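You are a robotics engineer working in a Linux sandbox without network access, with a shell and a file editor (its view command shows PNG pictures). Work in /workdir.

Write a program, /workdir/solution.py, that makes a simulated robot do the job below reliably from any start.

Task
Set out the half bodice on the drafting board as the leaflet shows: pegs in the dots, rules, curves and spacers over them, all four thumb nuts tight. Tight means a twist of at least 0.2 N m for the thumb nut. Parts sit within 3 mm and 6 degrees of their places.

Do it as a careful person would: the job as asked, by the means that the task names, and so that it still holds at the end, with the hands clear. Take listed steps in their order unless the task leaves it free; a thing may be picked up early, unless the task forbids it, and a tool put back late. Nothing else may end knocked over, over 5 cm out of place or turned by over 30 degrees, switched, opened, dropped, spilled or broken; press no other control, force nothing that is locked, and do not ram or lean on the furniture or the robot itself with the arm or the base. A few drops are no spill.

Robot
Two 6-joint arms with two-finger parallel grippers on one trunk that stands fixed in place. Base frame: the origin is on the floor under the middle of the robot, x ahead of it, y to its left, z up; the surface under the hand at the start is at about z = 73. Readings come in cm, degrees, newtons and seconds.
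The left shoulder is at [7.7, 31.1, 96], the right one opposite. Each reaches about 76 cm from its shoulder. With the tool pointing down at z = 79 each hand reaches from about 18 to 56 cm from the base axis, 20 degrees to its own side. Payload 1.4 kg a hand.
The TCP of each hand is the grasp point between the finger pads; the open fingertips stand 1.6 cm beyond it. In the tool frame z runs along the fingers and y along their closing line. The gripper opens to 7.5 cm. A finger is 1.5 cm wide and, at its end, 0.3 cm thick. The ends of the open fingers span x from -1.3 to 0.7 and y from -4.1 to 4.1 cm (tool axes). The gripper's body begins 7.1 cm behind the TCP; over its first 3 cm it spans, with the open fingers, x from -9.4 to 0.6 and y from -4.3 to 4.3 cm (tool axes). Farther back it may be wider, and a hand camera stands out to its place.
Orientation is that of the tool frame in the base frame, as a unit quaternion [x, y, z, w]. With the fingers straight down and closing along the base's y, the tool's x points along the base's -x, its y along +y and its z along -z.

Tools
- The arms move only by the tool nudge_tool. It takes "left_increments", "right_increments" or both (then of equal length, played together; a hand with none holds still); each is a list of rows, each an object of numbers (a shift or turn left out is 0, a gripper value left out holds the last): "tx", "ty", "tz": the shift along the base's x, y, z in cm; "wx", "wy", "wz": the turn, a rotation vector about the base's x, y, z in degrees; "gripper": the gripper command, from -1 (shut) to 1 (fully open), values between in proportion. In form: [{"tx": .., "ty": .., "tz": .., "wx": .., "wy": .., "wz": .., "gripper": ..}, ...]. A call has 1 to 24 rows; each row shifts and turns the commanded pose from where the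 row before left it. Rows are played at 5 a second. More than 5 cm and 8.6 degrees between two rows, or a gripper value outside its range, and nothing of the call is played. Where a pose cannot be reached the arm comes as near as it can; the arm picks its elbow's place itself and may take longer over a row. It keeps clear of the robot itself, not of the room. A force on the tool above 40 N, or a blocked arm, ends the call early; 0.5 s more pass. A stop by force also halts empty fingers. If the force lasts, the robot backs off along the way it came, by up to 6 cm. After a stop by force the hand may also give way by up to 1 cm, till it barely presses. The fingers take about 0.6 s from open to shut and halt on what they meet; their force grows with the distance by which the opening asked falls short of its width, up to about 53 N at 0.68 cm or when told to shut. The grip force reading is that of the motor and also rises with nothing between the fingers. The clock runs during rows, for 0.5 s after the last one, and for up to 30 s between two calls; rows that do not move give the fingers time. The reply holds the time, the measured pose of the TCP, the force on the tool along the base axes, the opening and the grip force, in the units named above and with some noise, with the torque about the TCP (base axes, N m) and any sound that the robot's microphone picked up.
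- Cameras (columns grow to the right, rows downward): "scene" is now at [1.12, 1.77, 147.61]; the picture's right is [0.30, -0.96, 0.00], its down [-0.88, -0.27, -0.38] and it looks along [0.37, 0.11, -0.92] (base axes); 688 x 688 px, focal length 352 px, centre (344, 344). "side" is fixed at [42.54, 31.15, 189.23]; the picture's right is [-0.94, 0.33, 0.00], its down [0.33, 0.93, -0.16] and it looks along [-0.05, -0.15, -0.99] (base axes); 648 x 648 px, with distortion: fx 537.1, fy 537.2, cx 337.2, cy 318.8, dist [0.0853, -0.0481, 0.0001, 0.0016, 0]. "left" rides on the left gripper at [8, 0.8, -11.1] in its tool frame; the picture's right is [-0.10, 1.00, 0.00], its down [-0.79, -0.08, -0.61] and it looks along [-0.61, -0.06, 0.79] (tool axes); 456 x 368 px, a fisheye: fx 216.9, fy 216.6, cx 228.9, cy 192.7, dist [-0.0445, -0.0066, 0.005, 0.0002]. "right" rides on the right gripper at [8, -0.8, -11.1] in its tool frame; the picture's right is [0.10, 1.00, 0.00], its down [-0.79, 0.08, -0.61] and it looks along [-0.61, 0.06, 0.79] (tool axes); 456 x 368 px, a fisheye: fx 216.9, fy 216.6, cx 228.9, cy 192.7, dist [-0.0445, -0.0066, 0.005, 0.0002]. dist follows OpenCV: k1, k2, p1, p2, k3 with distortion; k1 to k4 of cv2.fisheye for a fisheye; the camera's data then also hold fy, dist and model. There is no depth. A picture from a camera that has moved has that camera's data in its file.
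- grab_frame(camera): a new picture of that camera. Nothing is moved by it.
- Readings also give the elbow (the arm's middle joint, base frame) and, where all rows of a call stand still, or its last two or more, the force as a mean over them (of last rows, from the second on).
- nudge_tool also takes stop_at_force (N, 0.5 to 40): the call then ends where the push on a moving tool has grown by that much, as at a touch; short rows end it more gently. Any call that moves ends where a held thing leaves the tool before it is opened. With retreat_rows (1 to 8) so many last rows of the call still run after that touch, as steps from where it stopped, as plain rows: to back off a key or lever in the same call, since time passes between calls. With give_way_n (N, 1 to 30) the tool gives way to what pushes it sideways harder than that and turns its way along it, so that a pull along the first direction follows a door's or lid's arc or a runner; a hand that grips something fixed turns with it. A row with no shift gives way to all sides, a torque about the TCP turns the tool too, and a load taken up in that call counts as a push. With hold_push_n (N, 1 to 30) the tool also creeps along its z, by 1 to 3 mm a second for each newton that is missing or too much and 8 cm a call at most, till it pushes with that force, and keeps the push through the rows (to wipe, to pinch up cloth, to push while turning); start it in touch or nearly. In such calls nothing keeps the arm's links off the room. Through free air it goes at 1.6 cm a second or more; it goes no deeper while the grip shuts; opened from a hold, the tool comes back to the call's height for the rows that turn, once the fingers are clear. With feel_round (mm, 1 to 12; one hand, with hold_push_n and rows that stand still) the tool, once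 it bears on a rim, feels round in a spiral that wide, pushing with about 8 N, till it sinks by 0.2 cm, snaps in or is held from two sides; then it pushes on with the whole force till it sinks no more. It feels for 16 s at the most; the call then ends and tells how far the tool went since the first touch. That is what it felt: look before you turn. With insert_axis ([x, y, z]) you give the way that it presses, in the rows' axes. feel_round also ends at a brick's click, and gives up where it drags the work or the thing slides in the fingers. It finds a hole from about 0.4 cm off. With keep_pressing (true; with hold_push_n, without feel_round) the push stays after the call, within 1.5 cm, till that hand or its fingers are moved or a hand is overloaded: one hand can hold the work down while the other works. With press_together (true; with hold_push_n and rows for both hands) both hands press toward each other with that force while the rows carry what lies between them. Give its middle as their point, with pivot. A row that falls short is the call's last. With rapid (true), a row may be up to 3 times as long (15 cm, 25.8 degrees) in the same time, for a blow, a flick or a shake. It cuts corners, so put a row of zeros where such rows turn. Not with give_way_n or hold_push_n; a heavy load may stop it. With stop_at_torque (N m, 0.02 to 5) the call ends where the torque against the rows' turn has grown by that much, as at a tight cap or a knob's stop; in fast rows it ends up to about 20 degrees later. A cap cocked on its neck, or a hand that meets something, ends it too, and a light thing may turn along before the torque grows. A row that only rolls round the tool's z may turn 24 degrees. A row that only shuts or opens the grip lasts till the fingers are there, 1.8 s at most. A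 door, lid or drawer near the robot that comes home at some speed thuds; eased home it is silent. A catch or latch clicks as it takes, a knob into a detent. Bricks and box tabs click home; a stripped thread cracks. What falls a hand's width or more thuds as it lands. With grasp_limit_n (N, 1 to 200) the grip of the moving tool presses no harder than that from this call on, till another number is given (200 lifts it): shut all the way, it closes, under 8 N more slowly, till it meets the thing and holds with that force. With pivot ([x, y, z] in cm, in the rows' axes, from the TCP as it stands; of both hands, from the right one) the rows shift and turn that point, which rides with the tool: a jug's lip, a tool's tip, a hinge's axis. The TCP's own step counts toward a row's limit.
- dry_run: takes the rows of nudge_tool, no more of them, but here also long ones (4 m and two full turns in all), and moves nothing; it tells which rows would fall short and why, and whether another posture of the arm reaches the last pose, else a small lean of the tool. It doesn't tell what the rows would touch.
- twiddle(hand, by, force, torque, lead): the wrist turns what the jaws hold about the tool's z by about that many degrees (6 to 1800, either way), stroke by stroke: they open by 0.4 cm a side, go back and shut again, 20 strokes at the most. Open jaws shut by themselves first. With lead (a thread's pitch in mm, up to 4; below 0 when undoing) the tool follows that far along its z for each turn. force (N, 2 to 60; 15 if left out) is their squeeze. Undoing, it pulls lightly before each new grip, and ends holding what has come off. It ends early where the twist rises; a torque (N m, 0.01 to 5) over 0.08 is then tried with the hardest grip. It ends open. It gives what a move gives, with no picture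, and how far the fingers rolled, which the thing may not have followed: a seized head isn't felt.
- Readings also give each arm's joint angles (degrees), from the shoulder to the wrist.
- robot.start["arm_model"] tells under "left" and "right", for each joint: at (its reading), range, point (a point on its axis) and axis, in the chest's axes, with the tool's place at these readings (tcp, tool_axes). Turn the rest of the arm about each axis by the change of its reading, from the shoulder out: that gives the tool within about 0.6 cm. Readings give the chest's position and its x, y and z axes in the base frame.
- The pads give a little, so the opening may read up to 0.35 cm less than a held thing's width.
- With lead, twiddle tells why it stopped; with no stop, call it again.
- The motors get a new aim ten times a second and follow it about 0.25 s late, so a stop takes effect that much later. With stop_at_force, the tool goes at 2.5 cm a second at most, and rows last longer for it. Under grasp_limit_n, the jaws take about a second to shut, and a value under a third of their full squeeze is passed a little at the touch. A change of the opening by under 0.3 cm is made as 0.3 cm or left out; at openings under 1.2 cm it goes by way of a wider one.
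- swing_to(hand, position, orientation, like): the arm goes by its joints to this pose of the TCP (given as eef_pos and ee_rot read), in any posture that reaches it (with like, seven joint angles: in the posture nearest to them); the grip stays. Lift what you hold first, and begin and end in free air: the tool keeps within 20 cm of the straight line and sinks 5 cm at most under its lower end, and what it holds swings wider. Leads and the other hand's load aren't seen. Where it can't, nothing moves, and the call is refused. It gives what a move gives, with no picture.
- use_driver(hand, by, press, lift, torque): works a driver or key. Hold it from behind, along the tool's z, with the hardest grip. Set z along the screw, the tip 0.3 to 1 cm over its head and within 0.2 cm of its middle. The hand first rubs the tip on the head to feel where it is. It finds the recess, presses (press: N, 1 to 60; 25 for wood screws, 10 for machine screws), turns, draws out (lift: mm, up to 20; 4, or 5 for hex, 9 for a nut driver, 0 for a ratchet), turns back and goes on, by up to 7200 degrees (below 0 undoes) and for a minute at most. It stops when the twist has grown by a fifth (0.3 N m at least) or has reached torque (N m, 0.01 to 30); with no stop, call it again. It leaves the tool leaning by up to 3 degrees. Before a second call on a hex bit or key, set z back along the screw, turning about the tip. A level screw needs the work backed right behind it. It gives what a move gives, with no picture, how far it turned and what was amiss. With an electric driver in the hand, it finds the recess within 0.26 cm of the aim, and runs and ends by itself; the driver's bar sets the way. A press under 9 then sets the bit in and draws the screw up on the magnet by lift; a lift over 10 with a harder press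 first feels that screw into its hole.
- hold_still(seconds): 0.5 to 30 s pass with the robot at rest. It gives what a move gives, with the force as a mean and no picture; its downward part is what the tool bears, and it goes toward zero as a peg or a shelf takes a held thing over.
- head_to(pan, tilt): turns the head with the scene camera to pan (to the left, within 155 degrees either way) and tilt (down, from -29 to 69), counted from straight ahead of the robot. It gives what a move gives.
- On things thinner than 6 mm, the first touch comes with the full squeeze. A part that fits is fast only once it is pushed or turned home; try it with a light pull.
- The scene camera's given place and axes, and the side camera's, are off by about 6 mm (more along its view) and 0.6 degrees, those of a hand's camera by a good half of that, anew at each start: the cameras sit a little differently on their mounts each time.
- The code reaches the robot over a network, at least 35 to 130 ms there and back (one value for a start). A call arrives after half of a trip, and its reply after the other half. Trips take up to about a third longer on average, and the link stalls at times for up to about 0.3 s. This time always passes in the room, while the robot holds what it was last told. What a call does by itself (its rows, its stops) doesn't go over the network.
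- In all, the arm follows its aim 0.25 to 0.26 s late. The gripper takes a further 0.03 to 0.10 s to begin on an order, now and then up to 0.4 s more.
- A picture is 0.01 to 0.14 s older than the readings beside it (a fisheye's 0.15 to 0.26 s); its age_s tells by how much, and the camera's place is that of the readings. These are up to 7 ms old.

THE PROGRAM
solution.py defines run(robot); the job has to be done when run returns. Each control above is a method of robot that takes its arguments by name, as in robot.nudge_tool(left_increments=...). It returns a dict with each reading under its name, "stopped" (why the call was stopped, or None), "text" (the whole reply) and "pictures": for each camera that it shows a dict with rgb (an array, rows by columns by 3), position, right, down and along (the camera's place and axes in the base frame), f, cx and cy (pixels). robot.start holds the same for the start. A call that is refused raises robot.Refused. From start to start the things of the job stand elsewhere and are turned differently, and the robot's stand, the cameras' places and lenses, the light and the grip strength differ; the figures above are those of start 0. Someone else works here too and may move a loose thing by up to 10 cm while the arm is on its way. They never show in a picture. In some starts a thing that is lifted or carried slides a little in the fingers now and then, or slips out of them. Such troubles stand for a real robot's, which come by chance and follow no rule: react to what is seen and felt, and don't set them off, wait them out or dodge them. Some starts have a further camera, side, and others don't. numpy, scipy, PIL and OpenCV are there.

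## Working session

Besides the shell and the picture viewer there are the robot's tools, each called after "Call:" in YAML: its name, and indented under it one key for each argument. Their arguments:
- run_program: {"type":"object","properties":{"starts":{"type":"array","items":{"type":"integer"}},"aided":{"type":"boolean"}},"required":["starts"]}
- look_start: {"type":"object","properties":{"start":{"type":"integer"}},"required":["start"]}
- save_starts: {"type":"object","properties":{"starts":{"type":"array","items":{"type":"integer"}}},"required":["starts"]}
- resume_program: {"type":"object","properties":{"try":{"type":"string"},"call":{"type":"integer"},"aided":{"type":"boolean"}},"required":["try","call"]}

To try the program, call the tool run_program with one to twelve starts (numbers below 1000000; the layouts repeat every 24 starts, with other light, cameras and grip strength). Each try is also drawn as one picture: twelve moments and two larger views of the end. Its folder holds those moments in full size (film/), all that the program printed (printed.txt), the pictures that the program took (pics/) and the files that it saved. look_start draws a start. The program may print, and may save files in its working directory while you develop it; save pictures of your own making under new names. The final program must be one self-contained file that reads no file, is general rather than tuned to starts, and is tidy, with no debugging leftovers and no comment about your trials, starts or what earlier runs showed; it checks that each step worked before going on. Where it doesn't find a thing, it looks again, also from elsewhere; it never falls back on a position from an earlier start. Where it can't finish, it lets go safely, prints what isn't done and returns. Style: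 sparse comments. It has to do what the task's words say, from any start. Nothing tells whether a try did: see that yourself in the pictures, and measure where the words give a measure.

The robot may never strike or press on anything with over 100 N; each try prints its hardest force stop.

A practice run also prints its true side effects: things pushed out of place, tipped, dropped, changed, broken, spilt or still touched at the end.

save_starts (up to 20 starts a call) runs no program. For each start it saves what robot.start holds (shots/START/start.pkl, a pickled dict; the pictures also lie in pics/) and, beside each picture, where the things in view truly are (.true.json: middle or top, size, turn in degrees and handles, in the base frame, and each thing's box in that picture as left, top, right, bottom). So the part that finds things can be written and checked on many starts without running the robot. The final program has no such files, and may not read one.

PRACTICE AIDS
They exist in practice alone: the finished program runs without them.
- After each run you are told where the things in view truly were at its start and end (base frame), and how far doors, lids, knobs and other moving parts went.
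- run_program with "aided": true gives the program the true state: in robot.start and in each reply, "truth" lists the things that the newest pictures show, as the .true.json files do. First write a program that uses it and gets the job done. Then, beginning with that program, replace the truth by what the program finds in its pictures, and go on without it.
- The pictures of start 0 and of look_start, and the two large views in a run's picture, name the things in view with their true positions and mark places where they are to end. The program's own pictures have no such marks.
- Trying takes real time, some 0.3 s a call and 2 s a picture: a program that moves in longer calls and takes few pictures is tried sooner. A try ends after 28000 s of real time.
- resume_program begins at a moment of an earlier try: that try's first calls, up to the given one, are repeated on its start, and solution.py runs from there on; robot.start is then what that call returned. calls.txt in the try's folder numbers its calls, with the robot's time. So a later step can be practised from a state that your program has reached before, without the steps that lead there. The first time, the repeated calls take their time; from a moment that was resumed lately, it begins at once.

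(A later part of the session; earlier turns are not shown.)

View /workdir/v/a.png

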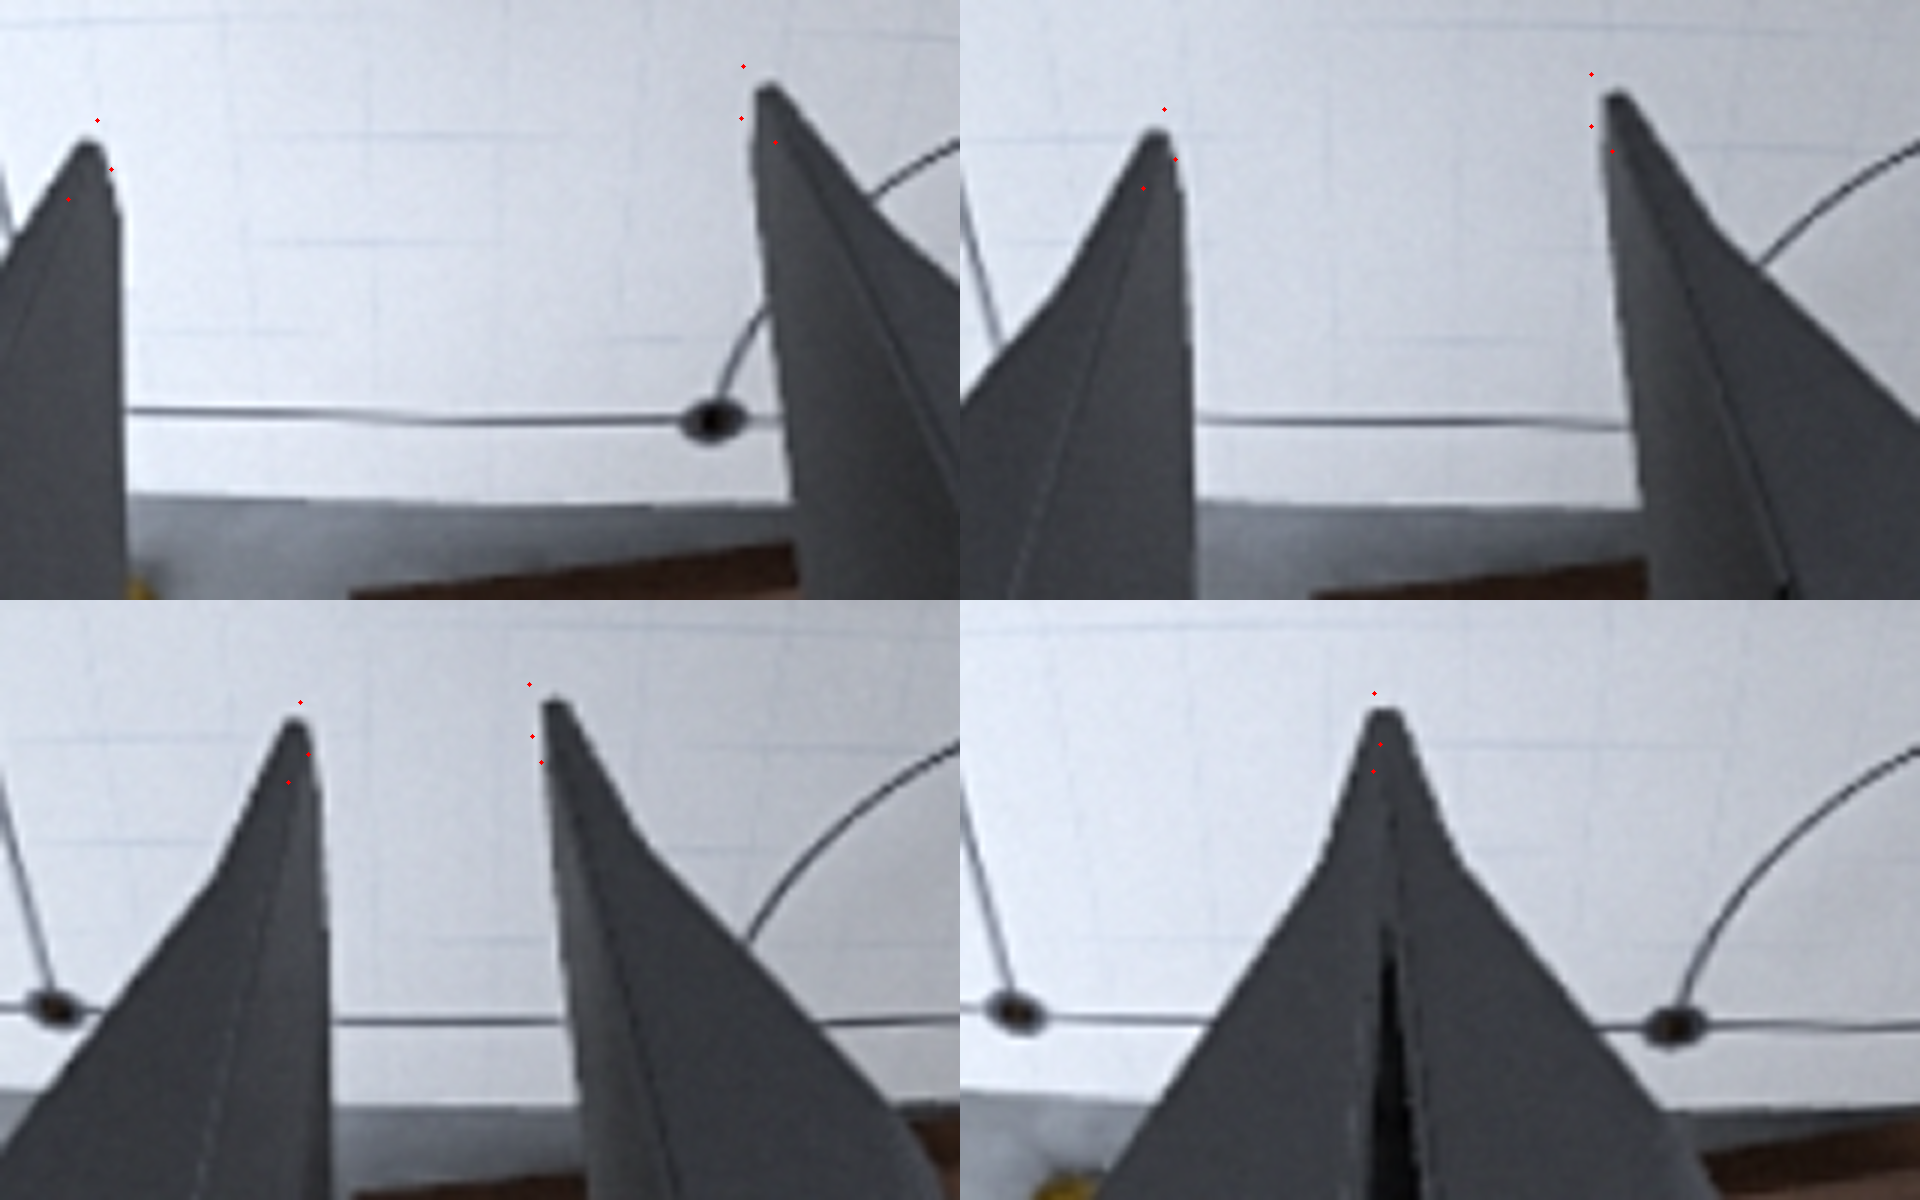

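View /workdir/v/b.png

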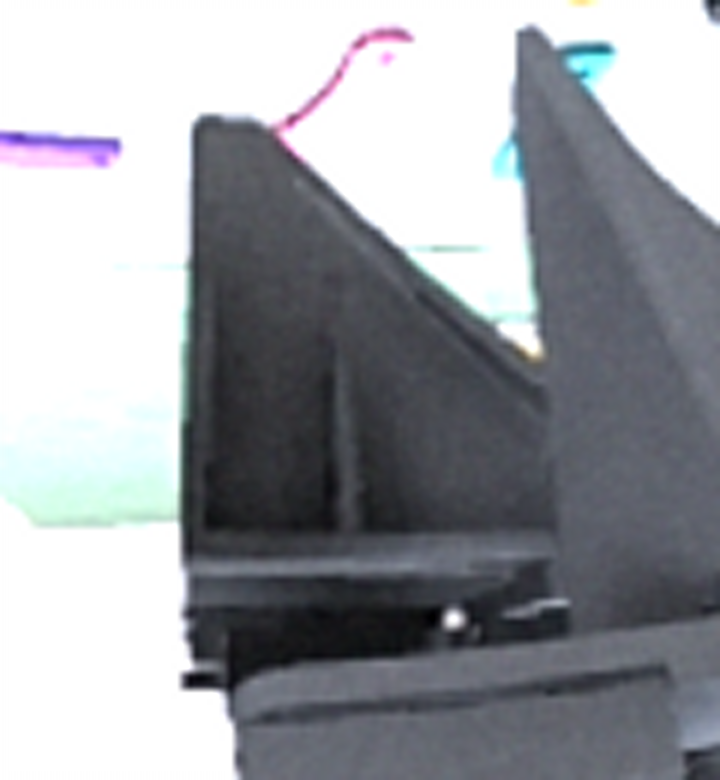

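```bash
cd /workdir; mkdir -p src; cat > src/a_geom.py <<'E'
import itertools

import cv2
import numpy as np
from scipy.optimize import least_squares
from scipy.spatial.transform import Rotation

rad, deg, norm = np.radians, np.degrees, np.linalg.norm
UP = np.array([0.0, 0.0, 1.0])


def rot(v):
    return Rotation.from_rotvec(v).as_matrix()


def rotvec(R):
    return Rotation.from_matrix(R).as_rotvec()


def about(axis, angle):
    """Rotation matrices about x, y or z (0, 1, 2) for an array of angles."""
    angle = np.asarray(angle, float)
    R = np.zeros(angle.shape + (3, 3))
    i, j = (axis + 1) % 3, (axis + 2) % 3
    R[..., axis, axis] = 1
    R[..., i, i] = R[..., j, j] = np.cos(angle)
    R[..., j, i] = np.sin(angle)
    R[..., i, j] = -np.sin(angle)
    return R


def pose(R=np.eye(3), p=(0, 0, 0)):
    T = np.zeros(np.broadcast_shapes(np.shape(R)[:-2], np.shape(p)[:-1]) + (4, 4))
    T[..., :3, :3], T[..., :3, 3], T[..., 3, 3] = R, p, 1
    return T


def flat(x, y, z, yaw):
    return pose(about(2, yaw), (x, y, z))


def shift(p):
    return pose(p=np.asarray(p, float))


def inv(T):
    return np.linalg.inv(T)


def apply(T, X):
    return np.asarray(X, float) @ np.swapaxes(T[..., :3, :3], -1, -2) + (T[:3, 3] if T.ndim == 2 else T[..., None, :3, 3])


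def yaw_of(T):
    return np.arctan2(T[1, 0], T[0, 0])


def wrap(a):
    return (a + np.pi) % (2 * np.pi) - np.pi


def unit(v):
    return v / (norm(v, axis=-1, keepdims=True) + 1e-12)


def between(A, B, t):
    w = rotvec(B[:3, :3] @ A[:3, :3].T)
    return pose(rot(np.outer(t, w)) @ A[:3, :3], A[:3, 3] + np.outer(t, B[:3, 3] - A[:3, 3]))


def pointing(yaw, tilt=0.0):
    """Tool orientation with level jaws, leaning away from the camera by tilt."""
    return about(2, yaw) @ about(1, np.pi - np.asarray(tilt))


def move(R, v):
    return np.einsum("...ij,...j->...i", R, np.asarray(v, float))
E
cat > src/b_kin.py <<'E'


# Joints: heading, shoulder, elbow, wrist pitch, wrist roll, spin.
UPPER, FORE, WRIST, HAND = np.array([[0, 0, 26.4], [-6.0, 0, 24.5], [0, 0, 7.4], [4.46, 0, 16.6]])
SHOULDER = np.array([2.0, 0, 0])
LOW, HIGH = rad([-120, -45, 33, -80, -60, -113]), rad([120, 105, 160, 85, 60, 113])


def chain(q):
    """Joint axes, joint places and tool pose, from the foot of the arm."""
    R1 = about(2, q[..., 0])
    R2, R3, R4 = (R1 @ about(1, q[..., 1:k].sum(-1)) for k in (2, 3, 4))
    R5 = R4 @ about(0, q[..., 4])
    R6 = R5 @ about(2, q[..., 5])
    p2 = move(R1, SHOULDER)
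    p3 = p2 + move(R2, UPPER)
    p4 = p3 + move(R3, FORE)
    p5 = p4 + move(R4, WRIST)
    axes = np.stack([R1[..., 2], R1[..., 1], R1[..., 1], R1[..., 1], R4[..., 0], R5[..., 2]], -2)
    return axes, np.stack([0 * p2, p2, p3, p4, p5, p5], -2), pose(R6, p5 + move(R6, HAND))


def jacobian(q):
    axes, places, T = chain(q)
    return np.vstack([np.cross(axes, T[:3, 3] - places).T, axes.T])


def unchain(T):
    R = T[..., :3, :3]
    w = T[..., :3, 3] - move(R, HAND)
    heading = np.arctan2(w[..., 1], w[..., 0])
    L = about(2, -heading) @ R
    roll = -np.arcsin(np.clip(L[..., 1, 2], -1, 1))
    pitch = np.arctan2(L[..., 0, 2], L[..., 2, 2]) % (2 * np.pi)
    spin = np.arctan2(L[..., 1, 0], L[..., 1, 1])
    x = np.hypot(w[..., 0], w[..., 1]) - SHOULDER[0] - WRIST[2] * np.sin(pitch)
    z = w[..., 2] - WRIST[2] * np.cos(pitch)
    a, b = norm(UPPER), norm(FORE)
    bend = np.arccos(np.clip((x * x + z * z - a * a - b * b) / (2 * a * b), -1, 1))
    shoulder = np.arctan2(x, z) - np.arctan2(b * np.sin(bend), a + b * np.cos(bend))
    elbow = bend - np.arctan2(FORE[0], FORE[2])
    return np.stack([heading, shoulder, elbow, pitch - shoulder - elbow, roll, spin], -1)


def slack(q):
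    """Degrees left to the nearest joint limit."""
    return deg(np.minimum(q - LOW, HIGH - q).min(-1))
E
cat > t1.py <<'E'
import pickle
exec(open('src/a_geom.py').read()+open('src/b_kin.py').read())
np.set_printoptions(precision=2,suppress=True,linewidth=200)
s,log=pickle.load(open('runs/004_start0/log.pkl','rb'));s2,log2=pickle.load(open('runs/005_start0/log.pkl','rb'))
for h,sg in(('left',[-1,1,1,1,1,-1]),('right',[1,1,1,1,-1,1])):
    base=np.array(s['arm_model'][h]['point'][0])*[1,1,0]+s['chest position']
    E=[]
    for t,c,r in log+log2:
        if t=='pic':continue
        T=pose(Rotation.from_quat(r[h+'_ee_rot']).as_matrix(),np.array(r[h+'_eef_pos'])-base)
        q=rad(np.array(r[h+'_joint angles'])[[0,1,3,4,5,6]]-[0,0,0,0,90,0])*sg
        E.append(np.r_[deg(unchain(T)-q),chain(q)[2][:3,3]-T[:3,3]])
    E=np.array(E);print(h,E.mean(0),E.std(0),np.abs(E).max(0))
    print(E[130:200:6])
Ms={'left':[],'right':[]}
for i in range(24):
    s=pickle.load(open(f'shots/{i}/start.pkl','rb'))
    for h in Ms:
        m=s['arm_model'][h];p=s['pictures'][h];C=pose(np.array(s['chest axes']).T,s['chest position'])
        M=inv(C@pose(np.array(m['tool_axes']).T,m['tcp']))@pose(np.c_[p['right'],p['down'],p['along']],p['position'])
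        Ms[h].append(np.r_[M[:3,3],deg(rotvec(M[:3,:3]))])
for h in Ms: print(np.mean(Ms[h],0).round(3).tolist(),np.std(Ms[h],0))
E
python3 t1.py
```

```text
left [ 0.    0.11 -0.11 -0.01  0.9  -0.    0.02  0.25  0.03] [0.06 0.07 0.08 0.08 4.61 0.08 0.57 1.19 0.24] [ 0.18  0.25  0.41  0.33 48.75  0.24  6.29 12.31  2.87]
[[-0.1   0.04  0.04 -0.03 -0.22 -0.19  0.02 -0.    0.02]
 [-0.05  0.13 -0.02 -0.18 -0.15  0.01 -0.07 -0.02  0.05]
 [-0.06  0.14 -0.04 -0.08 -0.26 -0.1  -0.03 -0.04  0.03]
 [ 0.11 -0.02  0.15 -0.2   0.1   0.13 -0.01 -0.05  0.05]
 [ 0.09  0.05  0.02  0.03 -0.04 -0.02  0.02 -0.05  0.03]
 [-0.1   0.09 -0.07 -0.11 -1.4  -0.1   0.17 -0.32 -0.05]
 [-0.06  0.05  0.01 -0.04 -1.32 -0.07  0.22 -0.28 -0.04]
 [-0.03  0.02  0.04 -0.1  -1.24 -0.04  0.2  -0.27 -0.03]
 [-0.05  0.01 -0.03 -0.12 -1.24 -0.16  0.17 -0.28 -0.06]
 [-0.05  0.16 -0.12 -0.   -1.15 -0.06  0.16 -0.27 -0.04]
 [ 0.05  0.14 -0.08 -0.05  0.83  0.03 -0.    0.22  0.02]
 [ 0.01  0.09 -0.17  0.19 -1.08 -0.05 -0.02 -0.31  0.02]]
right [-0.02  0.13 -0.11 -0.01 -0.38 -0.03  0.04 -0.09  0.01] [0.05 0.14 0.28 0.17 2.07 0.06 0.3  0.51 0.03] [ 0.14  1.89  3.84  2.01 13.63  0.21  1.95  3.37  0.23]
[[ 0.04  0.14 -0.12 -0.02  0.76  0.1  -0.06  0.2   0.  ]
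 [ 0.06  0.07  0.02 -0.12  0.64  0.02 -0.04  0.16  0.04]
 [ 0.06  0.06 -0.01 -0.11  0.64  0.02 -0.05  0.16  0.02]
 [ 0.04  0.11 -0.05 -0.02  0.64 -0.   -0.03  0.17  0.02]
 [ 0.04  0.14 -0.05 -0.06  0.64 -0.   -0.05  0.17  0.03]
 [-0.12  0.08 -0.02 -0.02 -0.7  -0.11  0.07 -0.1  -0.01]
 [-0.07  0.15 -0.17  0.09 -2.79  0.01  0.6  -0.45 -0.14]
 [-0.07  0.19 -0.24  0.03 -0.72  0.03  0.06 -0.19  0.04]
 [-0.05  0.11 -0.06 -0.12 -1.08 -0.05  0.22 -0.19  0.  ]
 [-0.12  0.04  0.09 -0.15  0.34 -0.13 -0.05  0.17  0.08]
 [ 0.01  0.17 -0.03 -0.03 -1.05 -0.06  0.14 -0.27  0.03]
 [ 0.01  0.17 -0.03 -0.03 -1.05 -0.06  0.14 -0.27  0.03]]
[8.043, 0.787, -11.1, -28.447, -31.38, 91.771] [0.06 0.06 0.02 0.07 0.04 0.06]
[8.03, -0.785, -11.078, -30.571, -27.736, 81.104] [0.08 0.05 0.04 0.07 0.04 0.06]
```

```bash
cd /workdir; sed -i "s/\[-1,1,1,1,1,-1\]/[-1,1,1,1,-1,-1]/; s/\[1,1,1,1,-1,1\]/[1,1,1,1,1,1]/" t1.py; cat >> t1.py <<'E'
s,log=pickle.load(open('runs/004_start0/log.pkl','rb'))
for t,c,r in log[140:186:4]:
    if t!='pic':print(r['right_eef_pos'],r['right_ee_rot'],r['right_joint angles'])
for t,c,r in log[141:186:4]:
    if t!='pic':print(r['right_eef_pos'],r['right_ee_rot'],r['right_joint angles'])
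h='left';base=np.array(s['arm_model'][h]['point'][0])*[1,1,0]+s['chest position']
for L in(log2[:28],log[130:160]):
  for i,(t,c,r) in enumerate(L):
    if t=='pic' and i and h in r['pictures']:
        p=r['pictures'][h];r=L[i-1][2];C=pose(np.c_[p['right'],p['down'],p['along']],p['position'])
        T=pose(Rotation.from_quat(r[h+'_ee_rot']).as_matrix(),np.array(r[h+'_eef_pos']))
        q=rad(np.array(r[h+'_joint angles'])[[0,1,3,4,5,6]]-[0,0,0,0,90,0])*[-1,1,1,1,-1,-1]
        M=inv(T)@C;M2=inv(shift(base)@chain(q)[2])@C
        print(M[:3,3],deg(rotvec(M[:3,:3])),M2[:3,3],deg(rotvec(M2[:3,:3])))
E
python3 t1.py | grep -v '^ *\['$'-*[ 0-9]\.[0-9 ]* *[-0-9]' | head -80
```

```text
left [ 0.    0.11 -0.11 -0.01  0.01 -0.   -0.05  0.    0.02] [0.06 0.07 0.08 0.08 0.06 0.08 0.03 0.03 0.03] [0.18 0.25 0.41 0.33 0.14 0.24 0.11 0.1  0.1 ]
[[-0.1   0.04  0.04 -0.03 -0.02 -0.19  0.01  0.06  0.03]
 [ 0.11 -0.02  0.15 -0.2   0.1   0.13 -0.01 -0.05  0.05]
 [ 0.09  0.05  0.02  0.03 -0.04 -0.02  0.02 -0.05  0.03]
 [ 0.05  0.14 -0.08 -0.05  0.03  0.03 -0.05 -0.01  0.04]
 [ 0.01  0.09 -0.17  0.19 -0.08 -0.05 -0.02 -0.02  0.02]]
right [-0.02  0.13 -0.11 -0.01  0.   -0.03 -0.04 -0.01  0.03] [0.05 0.14 0.28 0.17 0.05 0.06 0.03 0.03 0.02] [0.14 1.89 3.84 2.01 0.23 0.21 0.1  0.1  0.08]
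[[ 0.04  0.14 -0.12 -0.02  0.16  0.1  -0.06  0.02  0.  ]
 [ 0.06  0.07  0.02 -0.12  0.04  0.02 -0.04 -0.01  0.04]
 [ 0.06  0.06 -0.01 -0.11  0.04  0.02 -0.05 -0.01  0.02]
 [ 0.04  0.11 -0.05 -0.02  0.04 -0.   -0.03 -0.    0.02]
 [ 0.04  0.14 -0.05 -0.06  0.04 -0.   -0.05 -0.    0.03]
 [ 0.01  0.17 -0.03 -0.03 -0.05 -0.06 -0.01 -0.02  0.07]
 [ 0.01  0.17 -0.03 -0.03 -0.05 -0.06 -0.01 -0.02  0.07]]
[24.84, -30.14, 94.62] [0.004, 1.0, -0.003, -0.005] [-0.2, -7.6, 0.0, 119.5, 68.7, 90.3, 0.3]
[24.82, -30.12, 94.65] [0.004, 1.0, -0.003, -0.005] [-0.2, -7.6, 0.0, 119.4, 68.8, 90.3, 0.3]
[24.83, -30.13, 94.67] [0.004, 1.0, -0.003, -0.004] [-0.2, -7.6, 0.0, 119.4, 68.8, 90.3, 0.3]
[24.85, -30.14, 94.69] [0.004, 1.0, -0.003, -0.004] [-0.2, -7.6, 0.0, 119.3, 68.8, 90.3, 0.2]
[24.88, -30.16, 94.73] [0.004, 1.0, -0.003, -0.003] [-0.3, -7.7, 0.0, 119.3, 68.8, 90.3, 0.2]
[24.89, -30.16, 94.75] [0.004, 1.0, -0.003, -0.003] [-0.3, -7.7, 0.0, 119.3, 68.8, 90.3, 0.2]
[24.9, -30.17, 94.76] [0.004, 1.0, -0.003, -0.003] [-0.3, -7.7, 0.0, 119.3, 68.8, 90.3, 0.2]
[24.91, -30.17, 94.77] [0.004, 1.0, -0.003, -0.003] [-0.3, -7.7, 0.0, 119.2, 68.8, 90.3, 0.2]
[24.91, -30.17, 94.78] [0.004, 1.0, -0.003, -0.003] [-0.3, -7.7, 0.0, 119.2, 68.8, 90.3, 0.2]
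[24.93, -30.17, 94.78] [0.004, 1.0, -0.003, -0.003] [-0.3, -7.8, 0.0, 119.2, 68.8, 90.3, 0.2]
[24.93, -30.17, 94.79] [0.004, 1.0, -0.003, -0.002] [-0.3, -7.8, 0.0, 119.2, 68.8, 90.3, 0.2]
[24.94, -30.18, 94.81] [0.004, 1.0, -0.003, -0.002] [-0.3, -7.8, 0.0, 119.2, 68.8, 90.3, 0.1]
[  8.1    0.74 -11.1 ] [-28.4  -31.47  91.74] [  8.05   0.75 -11.06] [-28.37 -31.46  91.72]
[  8.1    0.76 -11.09] [-28.38 -31.53  91.75] [  8.06   0.74 -11.07] [-28.32 -31.5   91.74]
[  8.11   0.75 -11.08] [-28.39 -31.39  91.67] [  8.02   0.73 -11.08] [-28.43 -31.48  91.64]
[  8.11   0.76 -11.07] [-28.38 -31.44  91.67] [  8.02   0.76 -11.08] [-28.38 -31.51  91.65]
[  8.12   0.74 -11.08] [-28.28 -31.48  91.68] [  8.06   0.72 -11.04] [-28.35 -31.52  91.78]
[  8.08   0.74 -11.15] [-28.41 -31.33  91.66] [  8.01   0.76 -11.12] [-28.44 -31.38  91.71]
[  8.08   0.73 -11.13] [-28.33 -31.47  91.68] [  8.07   0.73 -11.12] [-28.31 -31.3   91.67]
[  8.04   0.74 -11.16] [-28.45 -31.29  91.62] [  7.98   0.74 -11.13] [-28.43 -31.39  91.62]
[  8.05   0.73 -11.13] [-28.44 -31.38  91.64] [  7.97   0.69 -11.11] [-28.45 -31.46  91.6 ]
[  8.01   0.71 -11.18] [-28.42 -31.26  91.69] [  8.01   0.74 -11.15] [-28.49 -31.22  91.62]
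[  8.04   0.72 -11.14] [-28.46 -31.3   91.68] [  8.01   0.72 -11.13] [-28.43 -31.32  91.7 ]
[  8.06   0.74 -11.14] [-28.49 -31.46  91.61] [  7.97   0.71 -11.11] [-28.5  -31.35  91.65]
[  8.03   0.72 -11.17] [-28.46 -31.25  91.65] [  8.02   0.76 -11.17] [-28.4  -31.22  91.63]
[  8.15   0.78 -11.08] [-28.42 -31.38  91.71] [  8.08   0.78 -11.08] [-28.41 -31.36  91.66]
[  8.01   0.71 -11.12] [-28.54 -31.44  91.77] [  7.95   0.68 -11.09] [-28.51 -31.42  91.68]
[  7.99   0.74 -11.13] [-28.53 -31.5   91.68] [  7.96   0.73 -11.13] [-28.61 -31.42  91.67]
[  8.07   0.7  -11.11] [-28.36 -31.46  91.75] [  8.03   0.72 -11.05] [-28.41 -31.4   91.74]
[  8.11   0.73 -11.08] [-28.28 -31.37  91.71] [  8.08   0.75 -11.06] [-28.34 -31.44  91.67]
[  8.09   0.84 -11.07] [-28.3  -31.25  91.68] [  8.03   0.82 -11.05] [-28.31 -31.31  91.69]
[  8.06   0.76 -11.06] [-28.56 -31.67  91.74] [  8.     0.69 -11.09] [-28.53 -31.6   91.76]
[  8.04   0.7  -11.15] [-28.4  -31.43  91.73] [  7.98   0.71 -11.08] [-28.46 -31.52  91.77]
[  8.08   0.69 -11.13] [-28.47 -31.47  91.67] [  8.03   0.74 -11.08] [-28.4  -31.42  91.71]
[  8.12   0.71 -11.1 ] [-28.38 -31.53  91.64] [  8.06   0.69 -11.06] [-28.31 -31.39  91.63]
[  8.13   0.76 -11.1 ] [-28.31 -31.42  91.59] [  8.07   0.77 -11.06] [-28.38 -31.46  91.75]
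[  8.02   0.71 -11.13] [-28.4  -31.43  91.87] [  8.     0.71 -11.08] [-28.44 -31.51  91.7 ]
[  8.04   0.67 -11.12] [-28.45 -31.42  91.76] [  8.     0.7  -11.07] [-28.46 -31.48  91.74]
[  8.02   0.66 -11.11] [-28.52 -31.47  91.72] [  7.98   0.68 -11.07] [-28.48 -31.41  91.7 ]
[  8.09   0.74 -11.1 ] [-28.38 -31.45  91.73] [  8.05   0.71 -11.08] [-28.36 -31.53  91.68]
```

```bash
cd /workdir; cat > src/c_arm.py <<'E'


class Arm:
    """One arm: its readings, a calibrated model of where it truly is, and a servo that takes up joint friction."""

    def __init__(self, robot, hand):
        self.robot, self.hand = robot, hand
        start = robot.start
        self.side = 1 if hand == "left" else -1
        self.foot = np.array(start["arm_model"][hand]["point"][0]) * [1, 1, 0] + start["chest position"]
        self.read(start)
        self.aim = self.reading
        self.nominal_mount = inv(self.reading) @ Picture(start["pictures"][hand]).given
        self.set_errors(np.zeros(17))
        self.friction = rad([0.42, 1.2, 0.85, 0.65, 0.45, 0.6])
        self.bias = np.zeros(6)

    def read(self, reply):
        h = self.hand
        self.reply = reply
        self.opening = reply[h + "_gripper_width"]
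        self.force = np.array(reply[h + "_ft_force"])
        self.reading = pose(Rotation.from_quat(reply[h + "_ee_rot"]).as_matrix(), reply[h + "_eef_pos"])
        s = -self.side
        q = rad((np.array(reply[h + "_joint angles"])[[0, 1, 3, 4, 5, 6]] - [0, 0, 0, 0, 90, 0]) * [s, 1, 1, 1, s, s])
        J = jacobian(q)[:3]
        miss = self.reading[:3, 3] - self.foot - chain(q)[2][:3, 3]
        self.q = q + J.T @ np.linalg.solve(J @ J.T + 100 * np.eye(3), miss)

    def set_errors(self, x):
        self.errors = x
        self.stand = pose(rot([x[9], x[10], 0]), self.foot)
        self.mount = pose(rot(x[11:14]), x[14:17]) @ self.nominal_mount

    def sag(self, q):
        axes, places, T = chain(q)
        masses = [(places[..., 1, :] + places[..., 2, :]) / 2, places[..., 2, :], places[..., 3, :], T[..., :3, 3] - 11 * T[..., :3, 2] - 4 * T[..., :3, 0]]
        out = self.errors[:6] + 0 * q
        for j, weights in ((1, (1.0, 0.8, 1.1, 0.9)), (2, (0, 0.0, 1.1, 0.9)), (3, (0, 0, 0, 0.9))):
            lever = sum(w * (m - places[..., j, :]) for w, m in zip(weights, masses))
            out[..., j] += self.errors[5 + j] * np.sum(np.cross(UP, lever) * axes[..., j, :], -1) / 100
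        return out

    def true(self, q):
        return self.stand @ chain(q + self.sag(q))[2]

    def solve(self, T):
        exact = unchain(inv(self.stand) @ T)
        return exact - self.sag(exact - self.sag(exact))

    @property
    def tool(self):
        return self.true(self.q)

    def send(self, aims, opening=None, **options):
        rows = []
        for k, A in enumerate(shift(self.foot) @ chain(np.asarray(aims))[2]):
            step = np.r_[A[:3, 3] - self.aim[:3, 3], deg(rotvec(A[:3, :3] @ self.aim[:3, :3].T))]
            n = int(max(norm(step[:3]) / 4.9, norm(step[3:]) / 8.5)) + 1
            rows += [dict(zip(("tx", "ty", "tz", "wx", "wy", "wz"), map(float, step / n))) for _ in range(n)]
            self.aim = A
        if opening is not None:
            rows[0]["gripper"] = float(np.clip(opening / 3.75 - 1, -1, 1))
        for k in range(0, len(rows), 24):
            self.read(self.robot.nudge_tool(**{self.hand + "_increments": rows[k:k + 24]}, **options))
            if self.reply["stopped"]:
                self.aim = self.reading
                return False
        return True

    def follow(self, path, rest=2, opening=None, **options):
        """Play joint targets, each aim leading its joint by the friction in the direction it travels."""
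        path = np.asarray(path)
        before = self.q
        way = np.zeros(6)
        aims, at = [], before
        for q in path:
            moved = np.abs(q - at) > rad(0.04)
            way = np.where(moved, np.sign(q - at), way)
            at = np.where(moved, q, at)
            aims.append(q + self.bias + way * self.friction)
        ok = self.send(aims + aims[-1:] * rest, opening, **options)
        if ok and rest:
            sliding = (np.abs(self.q - before) > rad(0.15)) & (way * (self.q - before) > 0) & (way != 0)
            self.seen = (way * sliding, aims[-1] - self.q)
            self.bias += 0.7 * sliding * np.clip(path[-1] - self.q, -rad(1), rad(1))
        return ok

    def line(self, T, speed=2.0, **options):
        A = self.tool
        span = max(norm(T[:3, 3] - A[:3, 3]) / speed, deg(norm(rotvec(T[:3, :3] @ A[:3, :3].T))) / (3.5 * speed))
        n = int(1.3 * span) + 1
        t = np.arange(1, n + 1) / n
        return self.follow(self.solve(between(A, T, t * (1 + t - t * t))), **options)

    def look(self):
        picture = Picture(self.robot.grab_frame(camera=self.hand)["pictures"][self.hand])
        picture.q, picture.opening = self.q, self.opening
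        picture.place = self.tool @ self.mount
        return picture
E
cat > src/b_pic.py <<'E'


class Picture:
    def __init__(self, data):
        self.rgb = data["rgb"].astype(np.float32)
        self.f = np.array([data["f"], data.get("fy", data["f"])])
        self.c = np.array([data["cx"], data["cy"]])
        self.fisheye = np.array(data["dist"]) if data.get("model") == "fisheye" else None
        axes = Rotation.from_matrix(np.c_[data["right"], data["down"], data["along"]]).as_matrix()
        self.given = self.place = pose(axes, data["position"])

    def bend(self, t):
        k, s = self.fisheye, t * t
        return 1 + s * (k[0] + s * (k[1] + s * (k[2] + s * k[3])))

    def project(self, X):
        if self.fisheye is None:
            return X[..., :2] / np.maximum(X[..., 2:], 1e-3) * self.f + self.c
        r = np.hypot(X[..., 0], X[..., 1]) + 1e-9
        t = np.minimum(np.arctan2(r, X[..., 2]), 1.5)
        return X[..., :2] * (t * self.bend(t) / r)[..., None] * self.f + self.c

    def ray(self, uv):
        m = (np.asarray(uv, float) - self.c) / self.f
        d = norm(m, axis=-1, keepdims=True) + 1e-9
        t = np.arctan(d)
        if self.fisheye is not None:
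            for _ in range(8):
                t = d / self.bend(t)
        return np.concatenate([m * np.sin(t) / d, np.cos(t)], -1)
E
cat > exp3.py <<'E'

import pickle,time
def run(robot):
    np.set_printoptions(precision=2,suppress=True,linewidth=200)
    A={h:Arm(robot,h) for h in('left','right')};log=[];srv=[]
    rng=np.random.default_rng(1)
    def go(a,T,**k):
        q=a.solve(T);n=int(np.abs(deg(q-a.q)/[4,4,4,6,7,8]).max()*1.3)+1;t=np.arange(1,n+1)/n
        a.follow(a.q+np.outer(t*(1+t-t*t),q-a.q),**k)
        if a.reply['stopped']:print(a.reply['stopped'])
        srv.append((a.hand,'big',a.q,q,a.seen))
    for h,other in(('left','right'),('right','left')):
        a=A[h];b=A[other]
        go(b,pose(pointing(0),[24,b.side*42,96]))
        k=0
        while k<36:
            yaw=rad(rng.uniform(-110,110));tilt=rad(rng.choice([0,0,rng.uniform(-20,35)]))
            p=np.array([rng.uniform(24,54),rng.uniform(5,55) if h=='left' else rng.uniform(-25,22),rng.uniform(86,92)])
            T=pose(pointing(yaw,tilt),p);q=a.solve(T)
            C=T@a.mount;v=unit(np.array([34,15,75])-C[:3,3])
            if slack(q)<2 or v@C[:3,2]<0.72 or (v@C[:3,1])>0.1 or abs(q[4])>.6:continue
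            go(a,T,rest=4);k+=1
            log.append((h,a.q,a.reply,robot.grab_frame(camera=h)['pictures'][h]))
            if k%6==0:
                for j in range(3):
                    T2=shift(rng.normal(0,.15,3))@T;e=[]
                    for i in range(4):
                        a.follow([a.solve(T2)],rest=3);e.append((a.tool[:3,3]-T2[:3,3])*10)
                        srv.append((a.hand,'small',a.q,a.solve(T2),a.seen))
                    print(h,*e)
        print(deg(a.bias))
    pickle.dump((robot.start,log,srv),open('log.pkl','wb'))
E
cat src/a_geom.py src/b_kin.py src/b_pic.py src/c_arm.py exp3.py > solution.py
```

```text
(no output)
```

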